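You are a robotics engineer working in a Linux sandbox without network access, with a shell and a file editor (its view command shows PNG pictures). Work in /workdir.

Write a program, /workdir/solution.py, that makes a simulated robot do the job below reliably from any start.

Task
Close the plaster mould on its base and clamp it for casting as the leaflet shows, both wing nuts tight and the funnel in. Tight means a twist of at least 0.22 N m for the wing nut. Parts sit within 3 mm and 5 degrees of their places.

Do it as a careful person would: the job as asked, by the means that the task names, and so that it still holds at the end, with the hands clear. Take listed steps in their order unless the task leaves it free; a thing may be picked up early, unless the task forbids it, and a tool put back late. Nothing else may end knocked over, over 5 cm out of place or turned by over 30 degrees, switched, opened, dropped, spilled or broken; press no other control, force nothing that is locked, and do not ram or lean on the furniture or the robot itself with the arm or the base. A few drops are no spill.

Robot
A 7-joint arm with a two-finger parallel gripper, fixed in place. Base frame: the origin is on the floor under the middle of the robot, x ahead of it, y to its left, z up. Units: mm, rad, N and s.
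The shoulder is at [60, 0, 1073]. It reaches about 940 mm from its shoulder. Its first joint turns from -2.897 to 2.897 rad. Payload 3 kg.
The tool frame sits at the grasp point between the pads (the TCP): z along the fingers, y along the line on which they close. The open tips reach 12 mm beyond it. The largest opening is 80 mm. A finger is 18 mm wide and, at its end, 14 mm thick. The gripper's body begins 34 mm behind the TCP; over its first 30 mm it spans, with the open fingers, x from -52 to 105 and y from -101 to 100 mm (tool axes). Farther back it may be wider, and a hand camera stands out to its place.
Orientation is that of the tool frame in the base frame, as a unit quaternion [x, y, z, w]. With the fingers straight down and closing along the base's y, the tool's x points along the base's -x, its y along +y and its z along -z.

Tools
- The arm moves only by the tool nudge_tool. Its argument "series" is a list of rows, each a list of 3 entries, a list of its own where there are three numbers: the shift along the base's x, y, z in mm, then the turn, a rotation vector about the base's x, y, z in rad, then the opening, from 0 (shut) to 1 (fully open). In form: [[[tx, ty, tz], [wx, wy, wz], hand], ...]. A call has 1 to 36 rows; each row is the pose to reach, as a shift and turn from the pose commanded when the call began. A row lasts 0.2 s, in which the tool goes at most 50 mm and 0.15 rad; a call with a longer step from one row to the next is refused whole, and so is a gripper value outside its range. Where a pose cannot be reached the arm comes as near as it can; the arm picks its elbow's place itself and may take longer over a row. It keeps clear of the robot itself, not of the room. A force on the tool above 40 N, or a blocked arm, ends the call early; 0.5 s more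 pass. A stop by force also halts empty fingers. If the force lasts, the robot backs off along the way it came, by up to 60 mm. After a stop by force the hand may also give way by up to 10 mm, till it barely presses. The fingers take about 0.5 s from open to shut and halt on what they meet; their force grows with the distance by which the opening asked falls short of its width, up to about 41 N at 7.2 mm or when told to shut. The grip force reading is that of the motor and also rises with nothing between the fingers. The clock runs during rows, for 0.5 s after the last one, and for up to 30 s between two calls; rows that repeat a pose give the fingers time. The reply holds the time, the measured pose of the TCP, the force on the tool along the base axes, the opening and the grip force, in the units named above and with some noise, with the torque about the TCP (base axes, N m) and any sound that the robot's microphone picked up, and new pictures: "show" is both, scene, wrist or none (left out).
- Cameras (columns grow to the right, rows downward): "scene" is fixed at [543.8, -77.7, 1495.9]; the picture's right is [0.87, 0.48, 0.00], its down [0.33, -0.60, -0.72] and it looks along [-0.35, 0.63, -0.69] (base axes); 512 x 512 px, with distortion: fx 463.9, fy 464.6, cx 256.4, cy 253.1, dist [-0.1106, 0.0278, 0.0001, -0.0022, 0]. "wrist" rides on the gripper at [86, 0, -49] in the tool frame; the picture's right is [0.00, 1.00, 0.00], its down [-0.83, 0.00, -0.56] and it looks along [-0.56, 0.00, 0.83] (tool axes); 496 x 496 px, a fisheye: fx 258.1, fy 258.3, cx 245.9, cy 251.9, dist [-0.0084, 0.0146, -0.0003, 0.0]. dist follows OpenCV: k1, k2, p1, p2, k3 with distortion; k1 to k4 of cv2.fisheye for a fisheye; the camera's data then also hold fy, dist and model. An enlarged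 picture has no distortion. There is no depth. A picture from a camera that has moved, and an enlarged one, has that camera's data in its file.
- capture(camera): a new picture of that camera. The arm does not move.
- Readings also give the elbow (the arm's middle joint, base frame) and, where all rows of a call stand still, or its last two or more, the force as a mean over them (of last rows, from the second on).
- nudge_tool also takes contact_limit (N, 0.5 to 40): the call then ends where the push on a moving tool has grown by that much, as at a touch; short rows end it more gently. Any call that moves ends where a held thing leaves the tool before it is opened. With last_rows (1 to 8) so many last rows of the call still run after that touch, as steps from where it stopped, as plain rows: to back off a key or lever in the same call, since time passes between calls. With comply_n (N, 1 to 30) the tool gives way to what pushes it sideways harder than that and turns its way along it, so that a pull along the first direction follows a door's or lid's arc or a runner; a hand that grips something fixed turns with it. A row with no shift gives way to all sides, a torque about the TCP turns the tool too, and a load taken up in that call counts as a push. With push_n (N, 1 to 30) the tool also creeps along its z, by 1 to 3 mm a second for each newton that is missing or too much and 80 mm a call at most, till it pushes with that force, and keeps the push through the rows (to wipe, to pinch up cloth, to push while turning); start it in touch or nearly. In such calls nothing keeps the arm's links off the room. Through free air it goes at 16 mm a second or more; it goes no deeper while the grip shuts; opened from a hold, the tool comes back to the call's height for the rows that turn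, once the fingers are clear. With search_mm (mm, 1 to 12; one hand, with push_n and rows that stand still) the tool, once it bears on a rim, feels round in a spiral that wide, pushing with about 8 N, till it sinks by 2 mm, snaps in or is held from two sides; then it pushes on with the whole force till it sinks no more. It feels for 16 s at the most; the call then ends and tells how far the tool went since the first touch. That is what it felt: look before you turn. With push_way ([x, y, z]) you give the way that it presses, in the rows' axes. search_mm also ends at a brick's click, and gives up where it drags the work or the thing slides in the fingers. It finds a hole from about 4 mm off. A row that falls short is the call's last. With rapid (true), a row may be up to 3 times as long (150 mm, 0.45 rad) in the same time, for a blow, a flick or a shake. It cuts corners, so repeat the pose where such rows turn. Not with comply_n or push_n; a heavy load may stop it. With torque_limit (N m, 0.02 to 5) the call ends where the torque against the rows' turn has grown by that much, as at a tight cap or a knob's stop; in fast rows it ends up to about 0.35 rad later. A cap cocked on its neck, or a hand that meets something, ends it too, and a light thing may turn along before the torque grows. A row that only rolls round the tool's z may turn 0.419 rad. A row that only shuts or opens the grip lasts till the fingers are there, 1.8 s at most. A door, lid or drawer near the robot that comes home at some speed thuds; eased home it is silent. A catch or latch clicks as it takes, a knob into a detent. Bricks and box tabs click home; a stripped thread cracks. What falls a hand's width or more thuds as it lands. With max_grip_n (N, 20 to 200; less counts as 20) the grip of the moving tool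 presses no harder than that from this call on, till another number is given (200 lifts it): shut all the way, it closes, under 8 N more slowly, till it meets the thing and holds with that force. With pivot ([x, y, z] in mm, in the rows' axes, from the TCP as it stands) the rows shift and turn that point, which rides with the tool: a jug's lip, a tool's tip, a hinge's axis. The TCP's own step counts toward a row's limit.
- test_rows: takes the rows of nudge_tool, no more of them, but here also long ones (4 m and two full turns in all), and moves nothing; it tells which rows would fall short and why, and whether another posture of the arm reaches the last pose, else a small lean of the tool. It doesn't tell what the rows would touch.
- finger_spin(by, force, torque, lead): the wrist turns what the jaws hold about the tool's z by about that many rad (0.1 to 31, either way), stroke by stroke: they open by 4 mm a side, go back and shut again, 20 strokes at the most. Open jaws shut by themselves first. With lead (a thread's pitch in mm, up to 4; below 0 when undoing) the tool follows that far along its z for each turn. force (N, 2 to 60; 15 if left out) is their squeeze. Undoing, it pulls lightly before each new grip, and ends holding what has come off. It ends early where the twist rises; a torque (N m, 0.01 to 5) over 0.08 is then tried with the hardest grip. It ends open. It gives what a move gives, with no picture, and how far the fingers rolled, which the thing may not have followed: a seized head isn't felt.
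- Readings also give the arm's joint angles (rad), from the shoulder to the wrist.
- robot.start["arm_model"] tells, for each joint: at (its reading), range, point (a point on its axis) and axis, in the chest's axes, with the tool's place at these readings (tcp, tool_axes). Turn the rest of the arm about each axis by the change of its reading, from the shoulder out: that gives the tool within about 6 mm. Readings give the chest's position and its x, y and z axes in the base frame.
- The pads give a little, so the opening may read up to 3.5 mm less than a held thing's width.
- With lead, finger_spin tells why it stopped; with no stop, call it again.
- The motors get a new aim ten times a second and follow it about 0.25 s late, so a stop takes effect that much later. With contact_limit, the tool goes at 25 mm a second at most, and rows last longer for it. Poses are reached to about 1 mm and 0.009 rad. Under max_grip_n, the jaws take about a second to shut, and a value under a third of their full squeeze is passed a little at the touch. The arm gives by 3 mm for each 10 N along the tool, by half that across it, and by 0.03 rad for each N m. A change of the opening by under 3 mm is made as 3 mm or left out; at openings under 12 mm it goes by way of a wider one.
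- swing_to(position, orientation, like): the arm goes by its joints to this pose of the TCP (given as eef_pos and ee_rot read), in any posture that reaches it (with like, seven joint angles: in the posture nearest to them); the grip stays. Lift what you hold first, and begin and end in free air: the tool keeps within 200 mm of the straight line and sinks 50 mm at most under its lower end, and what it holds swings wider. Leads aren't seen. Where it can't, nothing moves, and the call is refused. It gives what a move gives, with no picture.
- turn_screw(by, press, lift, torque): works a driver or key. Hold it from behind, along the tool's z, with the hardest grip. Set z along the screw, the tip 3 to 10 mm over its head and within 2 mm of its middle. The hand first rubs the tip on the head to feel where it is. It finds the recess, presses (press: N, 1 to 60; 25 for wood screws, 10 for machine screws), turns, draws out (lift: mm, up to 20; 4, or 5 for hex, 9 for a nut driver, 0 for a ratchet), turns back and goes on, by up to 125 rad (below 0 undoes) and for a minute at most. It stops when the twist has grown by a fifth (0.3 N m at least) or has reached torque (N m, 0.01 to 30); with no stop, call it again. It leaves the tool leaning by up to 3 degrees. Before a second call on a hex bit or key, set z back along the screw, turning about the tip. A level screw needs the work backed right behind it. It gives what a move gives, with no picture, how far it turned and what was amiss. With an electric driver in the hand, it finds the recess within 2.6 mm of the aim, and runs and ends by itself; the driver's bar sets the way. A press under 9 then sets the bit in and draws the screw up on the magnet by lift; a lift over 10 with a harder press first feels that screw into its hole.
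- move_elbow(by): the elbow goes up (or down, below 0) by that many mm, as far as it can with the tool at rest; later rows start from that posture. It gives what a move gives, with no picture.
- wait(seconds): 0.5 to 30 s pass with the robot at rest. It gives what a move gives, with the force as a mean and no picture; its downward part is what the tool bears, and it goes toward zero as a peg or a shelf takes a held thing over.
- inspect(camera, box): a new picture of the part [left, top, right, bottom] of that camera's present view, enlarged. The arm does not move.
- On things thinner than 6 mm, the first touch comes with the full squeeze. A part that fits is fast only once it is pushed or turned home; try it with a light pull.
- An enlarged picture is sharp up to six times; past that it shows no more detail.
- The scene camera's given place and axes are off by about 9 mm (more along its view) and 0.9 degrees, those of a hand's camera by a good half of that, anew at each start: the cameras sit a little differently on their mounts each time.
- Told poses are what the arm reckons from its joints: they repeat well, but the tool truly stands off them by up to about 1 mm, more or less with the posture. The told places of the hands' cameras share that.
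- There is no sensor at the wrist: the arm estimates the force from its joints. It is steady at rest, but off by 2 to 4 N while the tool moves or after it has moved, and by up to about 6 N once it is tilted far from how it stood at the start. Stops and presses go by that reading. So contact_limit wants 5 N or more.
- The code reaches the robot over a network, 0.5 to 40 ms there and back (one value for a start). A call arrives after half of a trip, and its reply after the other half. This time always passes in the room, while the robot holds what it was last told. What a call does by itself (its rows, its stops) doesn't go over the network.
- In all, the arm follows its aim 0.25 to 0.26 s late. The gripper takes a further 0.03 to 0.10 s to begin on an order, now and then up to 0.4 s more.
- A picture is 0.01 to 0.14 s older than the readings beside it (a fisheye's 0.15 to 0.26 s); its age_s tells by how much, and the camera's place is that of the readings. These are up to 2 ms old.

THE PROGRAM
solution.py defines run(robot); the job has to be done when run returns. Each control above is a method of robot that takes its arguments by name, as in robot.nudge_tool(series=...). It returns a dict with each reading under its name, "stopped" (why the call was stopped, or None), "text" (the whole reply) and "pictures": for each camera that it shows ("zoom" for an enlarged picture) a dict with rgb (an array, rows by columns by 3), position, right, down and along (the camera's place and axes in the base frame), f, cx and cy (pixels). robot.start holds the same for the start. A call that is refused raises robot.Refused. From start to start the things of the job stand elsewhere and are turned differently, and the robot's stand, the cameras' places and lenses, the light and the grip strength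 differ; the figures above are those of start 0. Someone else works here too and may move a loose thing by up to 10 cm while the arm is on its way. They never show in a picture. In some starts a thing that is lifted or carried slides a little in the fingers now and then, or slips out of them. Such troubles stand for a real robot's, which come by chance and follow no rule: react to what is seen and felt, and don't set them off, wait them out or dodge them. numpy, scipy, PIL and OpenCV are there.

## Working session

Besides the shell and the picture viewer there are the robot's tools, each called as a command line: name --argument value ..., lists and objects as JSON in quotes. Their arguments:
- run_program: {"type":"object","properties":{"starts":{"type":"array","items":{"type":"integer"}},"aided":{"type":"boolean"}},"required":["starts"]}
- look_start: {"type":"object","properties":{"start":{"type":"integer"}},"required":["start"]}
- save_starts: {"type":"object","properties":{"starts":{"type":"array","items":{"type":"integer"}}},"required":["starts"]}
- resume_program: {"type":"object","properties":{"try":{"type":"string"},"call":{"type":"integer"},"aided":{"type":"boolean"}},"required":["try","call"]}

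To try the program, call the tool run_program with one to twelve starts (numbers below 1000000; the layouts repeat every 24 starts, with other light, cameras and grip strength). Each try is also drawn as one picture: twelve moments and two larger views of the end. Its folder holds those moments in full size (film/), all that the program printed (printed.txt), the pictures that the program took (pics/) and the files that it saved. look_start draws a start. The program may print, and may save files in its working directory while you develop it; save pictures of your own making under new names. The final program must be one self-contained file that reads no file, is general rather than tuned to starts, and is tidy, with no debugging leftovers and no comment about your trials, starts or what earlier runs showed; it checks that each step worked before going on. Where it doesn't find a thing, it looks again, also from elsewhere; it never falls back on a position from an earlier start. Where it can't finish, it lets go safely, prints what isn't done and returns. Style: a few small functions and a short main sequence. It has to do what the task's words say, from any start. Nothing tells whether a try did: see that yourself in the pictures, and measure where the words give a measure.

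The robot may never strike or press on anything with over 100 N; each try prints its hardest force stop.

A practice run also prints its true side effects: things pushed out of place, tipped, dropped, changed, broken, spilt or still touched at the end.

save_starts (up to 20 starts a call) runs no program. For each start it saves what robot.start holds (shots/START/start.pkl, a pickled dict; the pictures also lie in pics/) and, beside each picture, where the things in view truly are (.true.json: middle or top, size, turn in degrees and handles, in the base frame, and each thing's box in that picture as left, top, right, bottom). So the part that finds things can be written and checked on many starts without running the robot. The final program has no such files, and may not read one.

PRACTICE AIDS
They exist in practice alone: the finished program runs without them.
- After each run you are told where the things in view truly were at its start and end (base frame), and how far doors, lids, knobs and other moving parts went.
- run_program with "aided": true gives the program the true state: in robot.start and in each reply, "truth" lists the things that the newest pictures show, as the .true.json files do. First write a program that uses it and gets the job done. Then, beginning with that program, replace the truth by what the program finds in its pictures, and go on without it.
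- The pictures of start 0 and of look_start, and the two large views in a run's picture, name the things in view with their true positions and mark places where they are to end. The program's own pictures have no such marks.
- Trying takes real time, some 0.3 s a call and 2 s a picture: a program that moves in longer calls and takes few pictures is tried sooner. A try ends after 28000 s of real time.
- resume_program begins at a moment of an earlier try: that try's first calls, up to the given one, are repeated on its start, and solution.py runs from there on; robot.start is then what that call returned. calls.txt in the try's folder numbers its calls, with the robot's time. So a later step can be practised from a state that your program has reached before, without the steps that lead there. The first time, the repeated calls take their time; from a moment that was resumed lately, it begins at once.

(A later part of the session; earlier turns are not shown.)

```bash
cd /workdir && sed -n 800,1200p solution.py
```

```text
class Cell:
    """The arm, its camera and the things round it. Snags are poses that the hand could not get to."""

    def __init__(self, robot):
        self.robot, self.arm, self.lens = robot, Arm(robot), robot.start["pictures"]["wrist"]
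        self.mount = self.told_mount = inv(self.arm.pose) @ told_pose(self.lens)
        self.things, self.snags, self.base, self.white, self.last_seen = [], [], None, None, None

    def all(self, kind):
        return [thing for thing in self.things if thing.kind is kind]

    def loose(self):
        return [thing for thing in self.things if thing.kind.grips and not thing.step]

    def held(self):
        return [thing for thing in self.things if thing.carrier is self.arm]

    def bodies(self, *skipped):
        return [(thing.kind.shape, thing.pose) for thing in self.things if thing not in skipped]

    def lose(self, thing):
        """Forgets where the thing is, so that it will be looked for."""
        self.last_seen = thing.middle
        self.things.remove(thing)

    def look(self, points=None):
        """A picture from the hand; enlarged to the points, if they are given."""
        if points is None:
            picture = self.robot.capture(camera="wrist")["pictures"]["wrist"]
        else:
            pixels = np.clip(project(self.lens, apply(inv(self.arm.pose @ self.mount), points)), 60, 440)
            middle, size = (pixels.max(0) + pixels.min(0)) / 2, np.clip(np.ptp(pixels, axis=0).max() / 2 + 12, 42, 130)
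            middle = np.clip(middle, size + 20, 476 - size)
            picture = self.robot.inspect(camera="wrist", box=[int(n) for n in (*middle - size, *middle + size)])
            picture = picture["pictures"]["zoom"]
        tool = told_pose(picture) @ inv(self.told_mount)
        tool[:3, 3] = self.arm.pose[:3, 3]
        self.arm.pose = tool
        self.white = colour_cast(picture) if self.base is None else self.white
        return View(picture, tool @ self.mount, self.white, tool, self.arm.width)

    def seeing(self, views, *skipped):
        for view in views:
            view.blockers = view.hand + self.bodies(*skipped)
        return views

    def best_fit(self, views, kind, guesses, spread=LEVEL, skipped=(), count=8):
        """The best pose, with its score, that the first guesses lead to; none may lie inside another thing."""
        core = kind.shape.core[kind.shape.core[:, 2] > 0] if kind is funnel else kind.shape.core

        def free(T):
            return all(np.mean(shape.depth(apply(inv(where) @ T, core)) > 1.5) < 0.04
                       for shape, where in self.bodies(*skipped))

        fits = [refine(self.seeing(views, *skipped), kind, T, spread) for T in islice(filter(free, guesses), count)]
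        return max((f for f in fits if free(f[0])), key=lambda f: f[1], default=(None, 0))

    def spot(self, views, kind, centre, reach, spread=LEVEL, skipped=(), least=SURE):
        """The pose of a part of this kind that stands near the centre, or None."""
        found, score = self.best_fit(views, kind, search(views, kind, centre, reach), spread, skipped)
        return found if score > least else None

    def measure(self, views, thing, spread=CLOSE):
        """Corrects the pose of an upright thing that has hardly moved; tells whether the pictures bear it out."""
        found, score = refine(self.seeing(views, thing), thing.kind, righted(thing.pose), spread, FINE)
        if score > SURE:
            thing.put(found, thing.carrier)
        return score > SURE

    def room(self, tool, opening, skipped=(), load=(), swings=RAISED):
        """The least gap between the hand, with its load, and anything else."""
        hand = [(PALM, tool), (CAMERA, tool)] + [(WRIST, self.arm.wrist(tool, swing)) for swing in swings]
        hand += [(shape, tool @ held) for shape, held in load]
        above_table = min(lowest(*part) for part in hand) - TABLE
        hand.append((fingers(round(opening)), pose(z=5) @ tool))
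        return min([above_table] + [gap(*part, *body) for part in hand for body in self.bodies(*skipped)])

    def travel(self, target, swing=0.0):
        """Goes across to the target with the hand not far from upright, rising as far as it takes to leave room.

        The elbow drifts on the way; it is set again before the wrist comes down among the things.
        """
        arm, held = self.arm, self.held()
        load, opening = [(thing.kind.shape, thing.place) for thing in held], max(arm.width, arm.opening)
        height, step = (arm.aim[2, 3], 30) if held else (max(arm.aim[2, 3], target[2, 3]), 40)
        height = max(height, TABLE + 300) if swing else height
        stations, poses = [arm.aim, righted(arm.aim, 25 * DEG, -1), righted(target, 25 * DEG, -1), target], [arm.aim]
        if apart(arm.aim, target)[1] < 20:
            stations = [arm.aim, target]

        def lifted(T):
            return arm.within_reach(pose(z=height - T[2, 3]) @ T)

        for T in (T for leg in zip(stations, stations[1:]) for T in arm.path(*leg, step - 8)):
            while height < TABLE + 380 and self.room(lifted(T), opening, held, load, ADRIFT) < 12:
                height += 15
            for corner in lifted(poses[-1]), lifted(T):
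                if max(apart(poses[-1], corner)) > 0.01:
                    poses += arm.path(poses[-1], corner, step, 0.14)
        across, down = poses[1:], arm.path(poses[-1], target, step) + [target]
        low = swing or min(lowest(WRIST, arm.wrist(target, drift)) for drift in ADRIFT) < TABLE + 280
        if not (arm.follow(across) and arm.set_elbow(swing) and arm.follow(down) if low else arm.follow(across + down)):
            self.snags.append(target)
            raise Trouble(f"the arm did not get through ({arm.stop})")


# ---------------------------------------------------------------- finding things

STOCK = (leaflet, 1), (bar, 1), (rest, 1), (half, 2), (yoke, 2), (collar, 1), (plug, 1), (funnel, 1), (nut, 2)
LOOKOUTS = [tool_at((x, y, z), towards * DEG) for x, y, z, towards in (
    (0, -30, 300, -90), (-250, -40, 280, -90), (250, -40, 280, -90), (-150, 70, 290, 180), (150, 70, 290, 0),
    (-200, 60, 240, -90), (200, 60, 240, -90), (0, 40, 260, 0), (-200, -90, 220, 0), (200, -90, 220, 180))]


def level_pose(point, towards, z=TABLE + SLAB):
    return pose(point[0], point[1], z, rz=towards)


def views_from(cell, lookouts, points=None):
    for lookout in lookouts:
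        if cell.arm.strain(lookout) < np.inf:
            cell.travel(lookout)
            yield cell.look(points)


def find_base(cell):
    """Looks for the base in the scene picture and from above; its y axis is to point away from the robot."""
    arm, scene = cell.arm, cell.robot.start["pictures"]["scene"]

    def facing(T):
        return level_pose(T[:, 3], heading(T) + np.pi * (T[:2, 1] @ (T[:2, 3] - arm.shoulder[:2]) < 0))

    cell.things, cell.base, scene = [], None, View(scene, told_pose(scene), colour_cast(scene))
    guesses = (T for T in search([scene], base, level_pose(arm.shoulder, 0), (800, 800))
               if 450 < norm(T[:2, 3] - arm.shoulder[:2]) < 800)
    guess, _ = cell.best_fit([scene], base, guesses, ROUGH, count=25)
    around = [level_pose(arm.shoulder, turn * DEG) @ pose(y=580) for turn in (-45, -10, -80)]
    for centre in around if guess is None else [facing(guess)] + around:
        # The hand may stand beside the robot's own post, so it goes across before it rises.
        arm.move(pose(*centre[:2, 3] - arm.aim[:2, 3]) @ arm.aim)
        cell.travel(centre @ LOOKOUTS[0])
        views = [cell.look()]
        found, score = max((cell.best_fit(views, base, search(views, base, centre @ pose(z=z), (280, 250)), ROUGH)
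                            for z in (0, -8, 8, -16, 16)), key=lambda fitted: fitted[1])
        if score > SURE:
            cell.base = Thing(base, facing(found))
            cell.things.append(cell.base)
            return
    raise Trouble("the base was not found")


def fit_pads(view, mount):
    """The three best places for the camera on the hand, by how well the finger pads are seen where they are."""
    shifts, chosen = product(range(-15, 16, 5), range(-15, 16, 5), range(-21, 22, 7)), []
    fits = [(*fit([(view, PADS, lambda x: inv(pose(*x) @ start))], [4] * 3, (6, 4, 3, 2, 1)), start)
            for start in (mount @ pose(*shift) for shift in shifts)]
    for x, _, start in sorted(fits, key=lambda fitted: 0.002 * apart(fitted[2], mount)[0] - fitted[1]):
        if len(chosen) < 3 and all(apart(pose(*x) @ start, other)[0] > 4 for other in chosen):
            chosen.append(pose(*x) @ start)
    return chosen


def fit_mount(pad_view, views, mount, slab):
    """Fits the camera's pose on the hand together with that of the base; returns a score and both poses."""
    spread = [2, 2, 3, 0.01, 0.01, 0.01, 6, 6, 2, 0.02, 0.01] + [0.8, 0.8, 0.8, 0.002, 0.002, 0.002] * len(views)
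    for reaches in (16, 12, 9, 6, 4), (8, 5, 3, 2, 1.2), (2, 1.2, 0.8, 0.6):
        links = [(pad_view, PADS, lambda x: inv(mount @ pose(*x[:6])) @ pose(*mount[:3, 3] * x[10]))]
        for i, view in enumerate(views):
            view.camera = view.tool @ mount
            links.append((view, BASE, lambda x, tool=view.tool, i=11 + 6 * i: inv(
                tool @ pose(*x[i:i + 6]) @ mount @ pose(*x[:6])) @ slab @ pose(*x[6:9], rz=x[9])))
        x, support = fit(links, spread, reaches)
        mount, slab = mount @ pose(*x[:6]), slab @ pose(*x[6:9], rz=x[9])
    return support, mount, slab


def calibrate(cell):
    """Finds how the camera sits on the hand, from the finger pads and from the base seen from four sides."""
    cell.arm.jaws(40)
    pad_view = cell.look(apply(cell.arm.pose, [[0, -34, 3], [0, 34, 3]]))
    pad_view.blockers, cell.arm.opening = [], 20
    sides = [cell.base.pose @ tool_at((0, 0, 60), towards * DEG, pitch * DEG) @ pose(50, 0, -165)
             for towards, pitch in ((-150, 10), (-90, -20), (0, 15), (80, 0))]
    views = list(views_from(cell, sides, cell.base.corners()))
    best = 0, cell.mount, cell.base.pose
    for mount, x, y in product(fit_pads(pad_view, cell.mount), (0, -9, 9), (0, -9, 9)):
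        if best[0] < 0.74:
            slab = pad_view.tool @ mount @ inv(pad_view.camera) @ cell.base.pose
            fitted = fit_mount(pad_view, views, mount, level_pose(slab[:, 3], heading(slab)) @ pose(x, y))
            best = max(best, fitted, key=lambda fitted: fitted[0])
    support, cell.mount, cell.base.place = best
    if support < CERTAIN:
        raise Trouble("the pictures of the base do not agree")


def survey(cell):
    """Looks from more and more places for the things as they are set out, on the table and on the rest."""
    views, table = [], cell.base.pose @ pose(z=-SLAB)
    for view in views_from(cell, [cell.base.pose @ lookout for lookout in LOOKOUTS]):
        views.append(view)
        for kind, count in STOCK if len(views) >= 3 else ():
            if kind in (nut, funnel):
                grounds = [(holder.pose @ pose(z=30), (80, 16), LEVEL, [holder]) for holder in cell.all(rest)]
            elif kind is leaflet:
                grounds = [(table @ pose(y=320), (130, 100), LEVEL, (), 0.35)]
            else:
                grounds = [(table, (420, 260))]
            for ground in grounds * (count - len(cell.all(kind))):
                found = cell.spot(views, kind, *ground)
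                if found is not None:
                    cell.things.append(Thing(kind, found))
        if len(cell.things) > sum(count for _, count in STOCK):
            break
    cell.last_seen = table[:3, 3]


def vantages(cell, point, heights):
    """Three poses of the hand from which the camera sees the point from different sides, as freely as may be."""
    arm, ring, options = cell.arm, point + 12 * np.array([X, -X, Y, -Y]), []
    for towards in np.arange(0, 360, 30) * DEG:
        poses = [arm.within_reach(tool_at(point, towards) @ pose(15, 0, -height)) for height in heights]
        for T in [T for T in poses if arm.strain(T) < np.inf and cell.room(T, 60) > 15][:1]:
            eye = (T @ cell.mount)[:3, 3]
            hidden = [shape.hides(apply(inv(where), eye), apply(inv(where), ring)) for shape, where in cell.bodies()]
            options.append((np.any(hidden, axis=0).mean(), towards, T))
    chosen = []
    for _ in range(3):
        chosen += sorted(options, key=lambda o: o[0] + sum(max(0, np.cos(o[1] - c[1])) for c in chosen))[:1]
    return sorted((T for *_, T in chosen), key=arm.twist)


def refind_base(cell):
    """Measures the base from three sides; it may have been pushed or turned, with all that stands on it."""
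    before, fits = cell.base.pose, []
    views = list(views_from(cell, vantages(cell, cell.base.middle, (200, 260))))
    for guess in [before, *islice(search(views, base, before, (120, 120)), 12)] if views else []:
        with cell.base.supposed_at(guess @ pose(rz=np.pi * (apart(guess, before)[1] > 90))):
            fits.append(refine(cell.seeing(views, cell.base), base, cell.base.pose, CLOSE, FINE))
    found, score = max(fits, key=lambda fitted: fitted[1], default=(None, 0))
    if score < SURE:
        raise Trouble("the base is not seen")
    cell.base.put(found)
    return views


def fit_anyhow(cell, views, kind, centre, reach):
    """Poses and scores, the best first, for a part within reach of the centre that may have come to lie in any way."""
    grounds = [nudged(centre, (0, 0, z - centre[2, 3])) for z in TABLE + np.array([0, SLAB, SLAB + 105])
               if abs(z - centre[2, 3]) < reach[2] + kind.shape.radius]
    ways = [None] + [pose(rx=rx * DEG, ry=ry * DEG) for rx, ry in kind.falls]
    sources = [(search(views, kind, ground, reach[:2], way), 4) for ground in grounds for way in ways]
    sources.append(([cell.base.pose @ step.place for step in STEPS if step.kind is kind], 2))
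    if kind.colour is not WHITE:
        sources.append((tumble(views, kind, centre, reach, cell.things), 30))
    fits = [cell.best_fit(views, kind, guesses, LOOSE, count=count) for guesses, count in sources]
    return sorted((f for f in fits if f[1]), key=lambda f: 0.1 * (tilt(f[0]) > 120 * DEG) - f[1])


def suspects(cell, views, kind, centre, reach):
    """Up to three different poses that far pictures suggest for a part: by its edges if white, else by its colour."""
    chosen = []
    for T in ((T for T, _ in fit_anyhow(cell, views, kind, centre, reach)) if kind.colour is WHITE
              else tumble(views, kind, centre, reach, cell.things)):
        if len(chosen) < 3 and all(norm(Thing(kind, T).middle - other.middle) > 35 for other in chosen):
            chosen.append(Thing(kind, T))
    return chosen


def seek(cell, kind):
    """Finds a part that has got away: first round where it was last seen, then on the whole table."""
    near, towards = np.append(cell.last_seen[:2], TABLE + 10), heading(cell.base.pose)
    for point, reach, lookouts in ((near, (160, 160, 100), vantages(cell, near, (250, 300))),
                                   (cell.base.middle, (420, 240, 100), [cell.base.pose @ T for T in LOOKOUTS[:7]])):
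        centre = level_pose(point, towards, TABLE + 90)
        for thing in suspects(cell, list(views_from(cell, lookouts)), kind, centre, reach):
            views = list(views_from(cell, vantages(cell, thing.middle, (120, 170, 220, 280)), thing.corners(12)))
            fits = fit_anyhow(cell, views, kind, pose(*thing.middle), [15 + kind.shape.radius / 2] * 3) if views else []
            for found in [found for found, score in fits if score > CERTAIN][:1]:
                if kind in (bar, collar) and tilt(found) > np.pi / 2:
                    found = found @ pose(z=kind.shape.high[2], rx=np.pi)
                cell.things.append(Thing(kind, pose(z=max(0, TABLE - lowest(kind.shape, found))) @ found))
                return
    raise Trouble(f"the {kind.name} is not found")


# ---------------------------------------------------------------- choosing grips

def over_table(tool):
    return min(lowest(PALM, tool), lowest(CAMERA, tool)) - TABLE


def way_in(cell, tool, opening, skipped, least, swings=RAISED):
    """The hand's room, up to 10, at a pose and on its way there; no more is measured once it is under the least."""
    room = min(10, over_table(tool))
    for back in 0, 20, 42:
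        if room > least:
            room = min(room, cell.room(tool @ pose(z=back / tool[2, 2]), opening, skipped, (), swings))
    return room


def snagged(cell, tool):
    return sum(np.less(apart(tool, T), (70, 25)).all() for T in cell.snags)


def ease(cell, tool, opening, skipped):
    """Up to 10 for a pose of the hand that has room and that the arm reaches; else minus infinity."""
    strain = cell.arm.strain(tool) if tool[2, 2] < -0.3 else np.inf
    room = way_in(cell, tool, opening, skipped, 2) if strain < np.inf else 0
    return room - strain - 9 * snagged(cell, tool) if room > 2 else -np.inf


def odd_pinch(cell, thing):
    """The best of many more ways to hold a thing that lies far off or in a tight corner; None if none has room."""
    rng, choices = np.random.default_rng(0), list(product(thing.kind.waists, (1, -1)))
    low, high = np.array([[-40, 0, -0.8, -0.2, -22, -17, 0, -0.9], [62, 1, 0.8, 0.2, 22, 17, 11, 0.9]])
    best = [(-np.inf, 0, (low + high) / 2, None) for _ in choices]
    for size in np.geomspace(1, 0.03, 24):
        hopeful = sorted(range(len(choices)), key=lambda i: -best[i][0])[:int(4 + 1.5 * size * len(choices))]
        for i in islice(cycle(hopeful), 300):
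            x = np.clip(best[i][2] + size * (high - low) * rng.normal(0, 0.4, 8) * (rng.random(8) < 0.6), low, high)
            grip = pinch(thing.kind, thing.pose, *choices[i], *x[:7])
            hold = min(bite(thing.kind.shape, grip.tool @ pose(rx=tip), grip.width) for tip in (0, x[3])) if grip else 0
            if hold > 0.07:
                tool, grip = thing.pose @ grip.start, grip._replace(swing=x[7])
                room = min(np.add(cell.arm.leeway(tool, grip.swing), (5, 0)))
                cost = (grip.cost + abs(grip.swing)) / 2 + 0.6 / hold + 4 * snagged(cell, tool)
                if room - cost > best[i][0]:
                    room = min(room, way_in(cell, tool, grip.opening, [thing], best[i][0] + cost, [grip.swing]))
                    best[i] = max(best[i], (room - cost, room, x, grip), key=lambda rated: rated[0])
    return max((rated for rated in best if rated[1] > 1), key=lambda rated: rated[0], default=[None])[-1]


def any_grips(thing):
    kind = thing.kind
    return [*kind.grips, *kind.rough_grips] if thing.upright else pinches(kind, tuple(thing.pose[2, :3].round(2)))


def open_grips(cell, thing, *skipped):
    """The grips that the hand can get to, if the skipped things were not there."""
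    return (grip for grip in any_grips(thing)
            if ease(cell, thing.pose @ grip.start, grip.opening, (thing, *skipped)) > -np.inf)


def can_take(cell, thing, *skipped):
    return any(open_grips(cell, thing, *skipped))


def boxed_in(cell, thing, goal):
    """The loose things that the hand could no longer take if this one were at the goal."""
    with thing.supposed_at(goal):
        return [other for other in cell.loose() if other is not thing and norm(other.middle - thing.middle) < 280
                and not can_take(cell, other) and can_take(cell, other, thing)]


def choose_grip(cell, thing, grips, goals, beside=(), accept=None):
    """The merit, the grip and the goal that leave the hand most room, where it takes the thing and where it lets go."""
    known, best = {}, (-np.inf, None, None)

    def merit(tool, opening):
        key = (tool.round(2) + 0.0).tobytes(), opening
        if key not in known:
            known[key] = ease(cell, tool, opening, (thing, *beside))
        return known[key]

    for grip in sorted(grips, key=lambda grip: grip.cost):
        if 20 - grip.cost <= best[0]:
            break
        here = merit(thing.pose @ grip.start, grip.opening) - grip.cost
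        for goal in goals:
            if here + 10 > best[0]:
                total = here + merit(goal @ grip.tool, grip.width + 7)
                if total > best[0] and (accept is None or accept(grip, goal)):
                    best = total, grip, goal
    return best


def plan(cell, thing):
    """The best way to take the thing straight to the next place for its kind; a nut needs the wrist wound back."""
    kind = thing.kind
    step = next(step for step in steps_left(cell) if step.kind is kind)
    alike = [0] if kind is half else [0, 180] if kind in (yoke, bar) else ROUND
    direct = kind.grips if thing.upright else any_grips(thing) if kind is funnel else []
    return choose_grip(cell, thing, direct, [cell.base.pose @ step.place @ pose(rz=turn * DEG) for turn in alike],
                       [other for other in cell.all(half) if other.step and kind is half],
                       lambda grip, goal: kind is not nut or cell.arm.twist(goal @ grip.tool) > 150 * DEG)


def free_spots(cell, thing):
    """Some spots of the bare table, near and roomy ones first; a thing that has to be turned up needs more room."""
    table, shape = righted(cell.base.pose) @ pose(z=-SLAB), thing.kind.shape
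    others = np.vstack([apply(where, other.skin)[:, :2] for other, where in cell.bodies(thing)])
    spots, chosen, shunned = [], [], thing.stops + [T[:3, 3] for T in cell.snags]
    for x, y in product(range(-320, 321, 20), range(-120, 141, 20)):
        spot = apply(table, (x, y, 0))
        room = norm(others - spot[:2], axis=1).min() - norm((shape.high - shape.low)[:2]) / 2
        if abs(x) > 100 and room > 6 and 380 < norm(spot[:2] - cell.arm.shoulder[:2]) < (760 if thing.upright else 720):
            spots.append((norm(spot[:2] - thing.middle[:2]) - 4 * min(room, 50 if thing.upright else 130), spot))
    for _, spot in sorted(spots, key=lambda rated: rated[0]):
        if len(chosen) < 6 and all(norm(spot[:2] - other[:2]) > 70 for other in chosen + shunned):
```

```bash
cd /workdir && sed -n 1200,1578p solution.py
```

```text
        if len(chosen) < 6 and all(norm(spot[:2] - other[:2]) > 70 for other in chosen + shunned):
            chosen.append(spot)
    return chosen


def laid(shape, way, spot):
    """The shape's poses on a spot, lying this way, at all headings."""
    return [pose(*spot, rz=turn * DEG) @ stood(shape, way) for turn in range(0, 360, 30)]


def turned_up(thing):
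    """Ways to let go of a fallen thing that are a step nearer to upright."""
    if tilt(thing.pose) > 150 * DEG:
        return [thing.pose @ pose(ry=turn * DEG) for turn in (90, -90, 80, -80)]
    return [righted(thing.pose, share * thing.kind.rocks * DEG) for share in (0, 0.5, 1) if thing.kind.rocks]


def next_move(cell, thing, ways, spots):
    """A grip and a goal that lay the thing in one of the ways on one of the spots, so that the work can go on; or None.

    A fallen thing may be let go a little over the table, which leaves the hand more room to turn it.
    """
    kind, verdicts, foresight, fall = thing.kind, {}, iter([True] * 36), 0 if thing.upright else 7

    def leads_on(_, goal):
        if goal.tobytes() not in verdicts:
            settles = tilt(goal) < (kind.rocks + 1) * DEG
            with thing.supposed_at(pose(*spot - Z) @ stood(kind.shape, righted(goal) if settles else goal)):
                verdict = plan(cell, thing)[0] > (10 if settles else 0) and not boxed_in(cell, thing, thing.pose)
                if not verdict and not settles and next(foresight, False):
                    verdict = next_move(cell, thing, turned_up(thing), [spot])
            verdicts[goal.tobytes()] = verdict
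        return verdicts[goal.tobytes()]

    grips_here = list(open_grips(cell, thing))
    for way, spot in product(ways, spots):
        _, grip, goal = choose_grip(cell, thing, grips_here, laid(kind.shape, way, spot + fall * Z), accept=leads_on)
        if grip:
            return grip, goal
    return None


# ---------------------------------------------------------------- taking and setting

IN_HAND = 2.5, 0.6, 2.5, 0.015, 0.06, 0.006
ASKEW = 4, 3, 4, 0.15, 0.15, 0.15
SETTLED = 2, 2, 2, 0.03, 0.03, 0.05
EMPTY = 2


def sight(cell, thing, reach, spread=CLOSE):
    """The pose at which a new picture shows the thing, within this reach of where it was; or None."""
    kind, before, view = thing.kind, thing.pose, cell.look(thing.corners() if reach < 30 else None)
    guesses = [before, *islice(search([view], kind, before, (reach, reach)), 30 if thing.upright else 0)]
    found, score = cell.best_fit([view], kind, guesses, spread, [thing])
    if score < SURE or score < CERTAIN and apart(found, before)[0] > 2:
        return sight(cell, thing, 130, LEVEL) if reach < 30 and thing.upright else None
    return found @ pose(rz=np.pi) if apart(found, before)[1] > 90 and kind is not half else found


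def locate(cell, thing):
    """Looks twice at a loose thing; tells whether it lies still, about where it was."""
    before, first, second = thing.pose, sight(cell, thing, 15), sight(cell, thing, 15)
    if second is None:
        cell.lose(thing)
        raise Trouble(f"the {thing.kind.name} is not where it was")
    thing.put(second)
    return first is not None and apart(first, second)[0] < 2 and np.less(apart(second, before), (8, 10)).all()


def clearance(thing, tool):
    """The step back along the tool that brings the fingertips over the thing."""
    return pose(z=(apply(thing.pose, thing.kind.shape.skin)[:, 2].max() + 19 - tool[2, 3]) / tool[2, 2])


def pick_up(cell, thing, grip):
    """Takes the thing; tells False, and leaves it, if it is no longer where it was."""
    arm, name, hold = cell.arm, thing.kind.name, grip.start
    arm.opening, back = grip.opening, clearance(thing, thing.pose @ hold)
    cell.travel(arm.within_reach(pose(z=28) @ thing.pose @ hold @ back), grip.swing)
    if not locate(cell, thing):
        return False
    arm.go(thing.pose @ hold @ back)
    if arm.go(thing.pose @ hold, 4, contact_limit=8) or apart(arm.pose, thing.pose @ hold)[0] < 2.5:
        arm.jaws(0)
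        if abs(arm.width - grip.width) < 3 or hold is not grip.tool and arm.width > 5:
            thing.carrier, thing.place = arm, inv(grip.tool)
            if arm.rise(32 if thing.kind is funnel else 20, 5, contact_limit=15):
                return True
            thing.put(thing.pose)
        arm.jaws(grip.opening)
    cell.snags.append(arm.aim)
    arm.move(arm.within_reach(arm.aim @ back), 10)
    cell.lose(thing)
    raise Trouble(f"the {name} was not taken up")


def measure_grasp(cell, views, thing):
    """Corrects where the thing sits in the fingers, also if it has slid or swung; tells whether it is seen there."""
    best = 0, None
    for spread, slide, swing in product((IN_HAND, ASKEW), (0, 9, 18), (0, 0.2, -0.2)):
        guess = pose(z=slide, ry=swing) @ thing.place
        x, support = fit([(view, thing.kind.shape, lambda x: inv(cell.mount) @ pose(*x) @ guess)
                          for view in cell.seeing(views, thing)], spread, (8, 5, 3, 2, 1.2, 0.8))
        best = max(best, (support - 0.06 * (spread is ASKEW), pose(*x) @ guess), key=lambda fitted: fitted[0])
        if best[0] > 0.75:
            break
    seen = best[0] > SURE and cell.arm.width > EMPTY
    thing.place = best[1] if seen else thing.place
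    return seen


def lower(arm, tool, press):
    """Presses the load down at this pose of the tool; tells whether it got there."""
    arm.go(pose(z=-2 - 0.3 * press) @ tool, 2.5, contact_limit=press)
    return arm.pose[2, 3] - tool[2, 3] < 2 and arm.width > EMPTY


def let_go(cell, thing, play, carrier=None):
    """Opens the fingers and draws them back over the thing; from under a yoke's bridge they first come out level."""
    arm = cell.arm
    arm.move(arm.pose)
    thing.put(thing.pose, carrier)
    arm.jaws(min(80, arm.width + play))
    if thing.kind is yoke and tilt(arm.pose, -1) > 40 * DEG:
        arm.move(nudged(arm.aim, -24 * unit(arm.aim[:3, 2] * [1, 1, 0])), 6)
    back = arm.within_reach(arm.aim @ clearance(thing, arm.pose))
    arm.move(back, 6)
    arm.rise(26, 14)


def put_down(cell, thing, goal):
    """Sets the held thing on the table; one that may have rocked or rolled is then looked for."""
    cell.travel(pose(z=18) @ goal @ inv(thing.place))
    seen = measure_grasp(cell, [cell.look(), cell.look(thing.corners())], thing)
    tool = goal @ inv(thing.place)
    cell.arm.go(pose(z=-min(15, over_table(tool) - 2)) @ tool, 2.5, contact_limit=10)
    let_go(cell, thing, 14)
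    thing.put(pose(*thing.pose[:2, 3] - goal[:2, 3]) @ goal)
    if not seen or tilt(goal) > 2 * DEG or lowest(thing.kind.shape, goal) > TABLE + 3:
        cell.lose(thing)


def free_hand(cell):
    """Puts down what the hand still holds; what has slipped out of it is to be looked for."""
    arm = cell.arm

    def roominess(goal):
        return round(ease(cell, goal @ inv(thing.place), arm.width + 14, [thing]), -1)

    for thing in cell.held():
        arm.jaws(0)
        if arm.width < EMPTY:
            cell.lose(thing)
            arm.rise(30)
        else:
            arm.rise(40, 5, contact_limit=15)
            ways = righted(thing.pose), thing.pose, righted(arm.pose, up=-1) @ thing.place
            goals = [goal for way, spot in product(ways, free_spots(cell, thing)[:3])
                     for goal in laid(thing.kind.shape, way, spot)]
            if not goals:
                raise Trouble(f"there is no free spot for the {thing.kind.name}")
            put_down(cell, thing, max(goals, key=roominess))
    return True


def fetch(cell, thing):
    """Moves a loose thing to a free spot, as near upright as the hand can set it; tells whether there was a way."""
    ways = [righted(thing.pose)] if thing.upright else turned_up(thing) + [thing.pose]
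    move = next_move(cell, thing, ways, free_spots(cell, thing)) if len(thing.stops) < 3 else None
    if move and pick_up(cell, thing, move[0]):
        put_down(cell, thing, move[1])
        thing.stops.append(thing.middle)
    return move is not None


def move_off(cell, thing):
    thing.stops.append(thing.middle)
    return fetch(cell, thing)


def fish_out(cell, thing):
    """Takes a thing in whatever way the hand has room for, and puts it down in the open; tells whether it could."""
    grip = odd_pinch(cell, thing) if len(thing.stops) < 4 else None
    if grip and pick_up(cell, thing, grip):
        free_hand(cell)
        thing.stops.append(thing.middle)
    return grip is not None


def make_way(cell, thing):
    """For a thing that cannot be fetched: moves a neighbour out of the hand's way, or fishes it out."""
    near = sorted(cell.loose(), key=lambda other: norm(other.middle - thing.middle))[1:]
    near = [other for other in near if other.kind is not funnel and norm(other.middle - thing.middle) < 220]
    in_the_way = [] if can_take(cell, thing) else [other for other in near if can_take(cell, thing, other)]
    if not (any(move_off(cell, other) for other in in_the_way) or fish_out(cell, thing)
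            or any(move_off(cell, other) for other in near)):
        cell.lose(thing)
        raise Trouble(f"there is no way to take the {thing.kind.name}")


# ---------------------------------------------------------------- the steps of the leaflet

def steps_left(cell):
    return [step for step in STEPS if not any(thing.step is step for thing in cell.things)]


def sits(cell, thing, step):
    """Whether the thing is in the step's place; a nut may be anywhere on the thread of its stud."""
    kind, off = thing.kind, inv(cell.base.pose @ step.place) @ thing.pose
    shift = apply(off, kind.shape.middle) - kind.shape.middle
    if kind is nut:
        return norm(shift[:2]) < 3 and -11 < shift[2] < 2.5 and tilt(off) < 9 * DEG
    turn = 0 if len(kind.turns) == 1 else wrapped(heading(off), 2 * np.pi if kind is half else np.pi)
    return norm(shift) < 2.7 and max(tilt(off), abs(turn)) < 3.5 * DEG


def on_base(cell, thing):
    return (abs(apply(inv(cell.base.pose), thing.middle)[:2]) < BASE.high[:2] + 15).all()


def hover(cell, thing, step, place):
    """Holds the thing near its place, and measures it and the base in the same pictures."""
    taken, tool = thing.place, cell.base.pose @ step.hover @ place @ inv(thing.place)
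    cell.travel(nudged(tool, step.stand_off * unit(tool[:3, 0] * [1, 1, 0])))
    target = apply(cell.base.pose @ place @ inv(thing.pose), thing.corners())
    views = [cell.look(), cell.look(np.vstack([thing.corners(), target]))]
    if not measure_grasp(cell, views, thing) or apart(thing.place, taken)[1] > 18:
        raise Trouble(f"the {thing.kind.name} does not sit well in the fingers")
    if not cell.measure(views, cell.base):
        free_hand(cell)
        refind_base(cell)
        raise Trouble("the base was not seen where it had been")


def seat(cell, thing, step, place):
    """Presses the thing home and sees that it has stayed level; a half slides the last bit sideways to the plug."""
    arm = cell.arm
    for _ in range(3):
        hover(cell, thing, step, place)
        tool = cell.base.pose @ place @ inv(thing.place)
        if step.kind is half:
            arm.go(pose(*cell.base.pose[:3, 1] * 8 * np.sign(step.hover[1, 3])) @ pose(z=2) @ tool)
            arm.go(pose(z=1) @ tool, 1.5, contact_limit=6)
        else:
            arm.go(pose(z=step.hover[2, 3] - 7) @ tool)
        if lower(arm, tool, 6 if step.kind is nut else 12):
            if not measure_grasp(cell, [cell.look(thing.corners())], thing) or tilt(thing.pose) < 4.5 * DEG:
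                return
        arm.rise(max(5, tool[2, 3] + step.hover[2, 3] - arm.aim[2, 3]), 5, contact_limit=15)
    raise Trouble(f"the {step.name} does not go down")


def start_thread(arm, thing):
    """Turns the held nut about its stud as far as the wrist allows, pressing lightly."""
    axis, angle = righted(thing.pose), arm.twist(arm.aim) + 95 * DEG
    arm.follow([axis @ pose(z=-1.6 * s, rz=-angle * s) @ inv(axis) @ arm.aim
                for s in np.linspace(0, 1, int(angle / 0.14) + 2)[1:]], torque_limit=0.3)
    thing.place = pose(z=-0.6) @ thing.place


def tighten(cell, thing):
    """Drives the wings round with the open fingers till the twist stops them twice; False if the nut never sinks."""
    arm, stops, lag = cell.arm, 0, 48 * DEG
    arm.opening = 26
    for stroke in range(24):
        fork = max((tool_at((0, 0, 19), towards) for towards in (0, np.pi)),
                   key=lambda T: (arm.strain(thing.pose @ T) < 2.5, arm.twist(thing.pose @ T)))
        cell.travel(pose(z=30) @ righted(thing.pose) @ fork)
        if not cell.measure([cell.look(thing.corners())], thing, (1, 1, 2, 0.02, 0.02, 0.15)):
            cell.lose(thing)
            raise Trouble("the wing nut is not seen on its stud")
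        if stops >= 2 and thing.place[2, 3] < BAR_TOP + 1.5:
            return True
        if stroke >= 7 and thing.place[2, 3] > NUT_START - 1.5:
            return False
        start = righted(thing.pose) @ fork
        if arm.go(start, 5, contact_limit=8):
            arm.move(arm.aim @ pose(rz=min(np.pi + lag, arm.twist(start) + 98 * DEG)), torque_limit=0.4)
            stops = stops + 1 if "torque" in arm.stop else 0
            turned = max(0, arm.twist(start) - arm.twist(arm.pose) - lag)
            thing.place = thing.place @ pose(z=-THREAD * turned / (2 * np.pi), rz=-turned)
            arm.move(arm.aim @ pose(rz=-0.25))
        arm.rise(30, 15)
    raise Trouble("the wing nut does not get tight")


def bring(cell, things, step):
    """Takes one of the things to the step's place, or does what has to come before that."""
    plans = {thing: plan(cell, thing) for thing in things}
    thing = max(things, key=lambda thing: plans[thing][0] + 100 * on_base(cell, thing))
    _, grip, goal = plans[thing]
    if any(fetch(cell, other) for other in things
           if not plans[other][1] and (not grip or step.kind is half or on_base(cell, other))):
        return
    if not grip:
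        return make_way(cell, thing)
    place = inv(cell.base.pose) @ goal
    if any(fetch(cell, other) for other in boxed_in(cell, thing, goal)) or not pick_up(cell, thing, grip):
        return
    seat(cell, thing, step, place)
    if step.kind is nut:
        start_thread(cell.arm, thing)
    let_go(cell, thing, 3.5 if step is STEPS[2] else 8, cell.base)
    views = [cell.look(), cell.look(thing.corners())]
    if not (cell.measure(views, cell.base) and cell.measure(views, thing, SETTLED) and sits(cell, thing, step)):
        cell.lose(thing)
        raise Trouble(f"the {step.name} is not seen in its place")


def recover(cell, kind):
    """Finds a lost part. If it fell near the mould, it may have pushed the base, or a half or yoke on it."""
    cell.arm.opening = 70
    views = refind_base(cell) if norm(cell.last_seen[:2] - cell.base.middle[:2]) < 150 else []
    seek(cell, kind)
    exposed = {half: half, yoke: yoke, collar: yoke, bar: yoke}.get(kind) if views else None
    for thing in cell.all(exposed):
        if thing.step and not (cell.measure(views, thing, SETTLED) and sits(cell, thing, thing.step)):
            cell.lose(thing)
            raise Trouble(f"the {thing.step.name} is no longer seen in its place")


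def advance(cell):
    """Does the next thing that the job needs; tells whether all is done."""
    free_hand(cell)
    for kind, count in STOCK:
        while kind.grips and len(cell.all(kind)) < count:
            recover(cell, kind)
    step = steps_left(cell)[0]
    things = [thing for thing in cell.loose() if thing.kind is step.kind]
    for thing in (thing for thing in things if sits(cell, thing, step)):
        thing.put(thing.pose, cell.base)
        if step.kind is not nut or all(tighten(cell, each) for each in [thing] + [n for n in cell.all(nut) if n.step]):
            thing.step = step
            return not steps_left(cell)
    strays = [thing for thing in cell.loose() if thing not in things and on_base(cell, thing)]
    if not any(fetch(cell, thing) or fish_out(cell, thing) for thing in strays):
        bring(cell, things, step)
    return False


def take_stock(cell):
    find_base(cell)
    calibrate(cell)
    survey(cell)
    return True


def stand_clear(cell):
    """Lifts the hand away. A thing that could not be taken to a free spot is first set down right below."""
    for thing in cell.held():
        cell.arm.rise(TABLE - lowest(thing.kind.shape, thing.pose), 5, contact_limit=8)
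        let_go(cell, thing, 14)
    cell.arm.rise(max(0, TABLE + 300 - cell.arm.pose[2, 3]))
    return True


def persist(action, cell, troubles):
    """Repeats an action till it tells that it is done, or has met with so many troubles."""
    for _ in range(70):
        try:
            if action(cell):
                return True
        except (Trouble, cell.robot.Refused) as trouble:
            print(f"Trouble: {trouble}.")
            troubles -= 1
            if not troubles:
                break
    return False


def run(robot):
    cell = Cell(robot)
    if persist(take_stock, cell, 3):
        persist(advance, cell, 12)
    persist(free_hand, cell, 2)
    persist(stand_clear, cell, 2)
    left = [step.name for step in steps_left(cell)]
    print("Not done: " + ", ".join(left) if left else "The mould is closed and clamped, and the funnel is in.")
```

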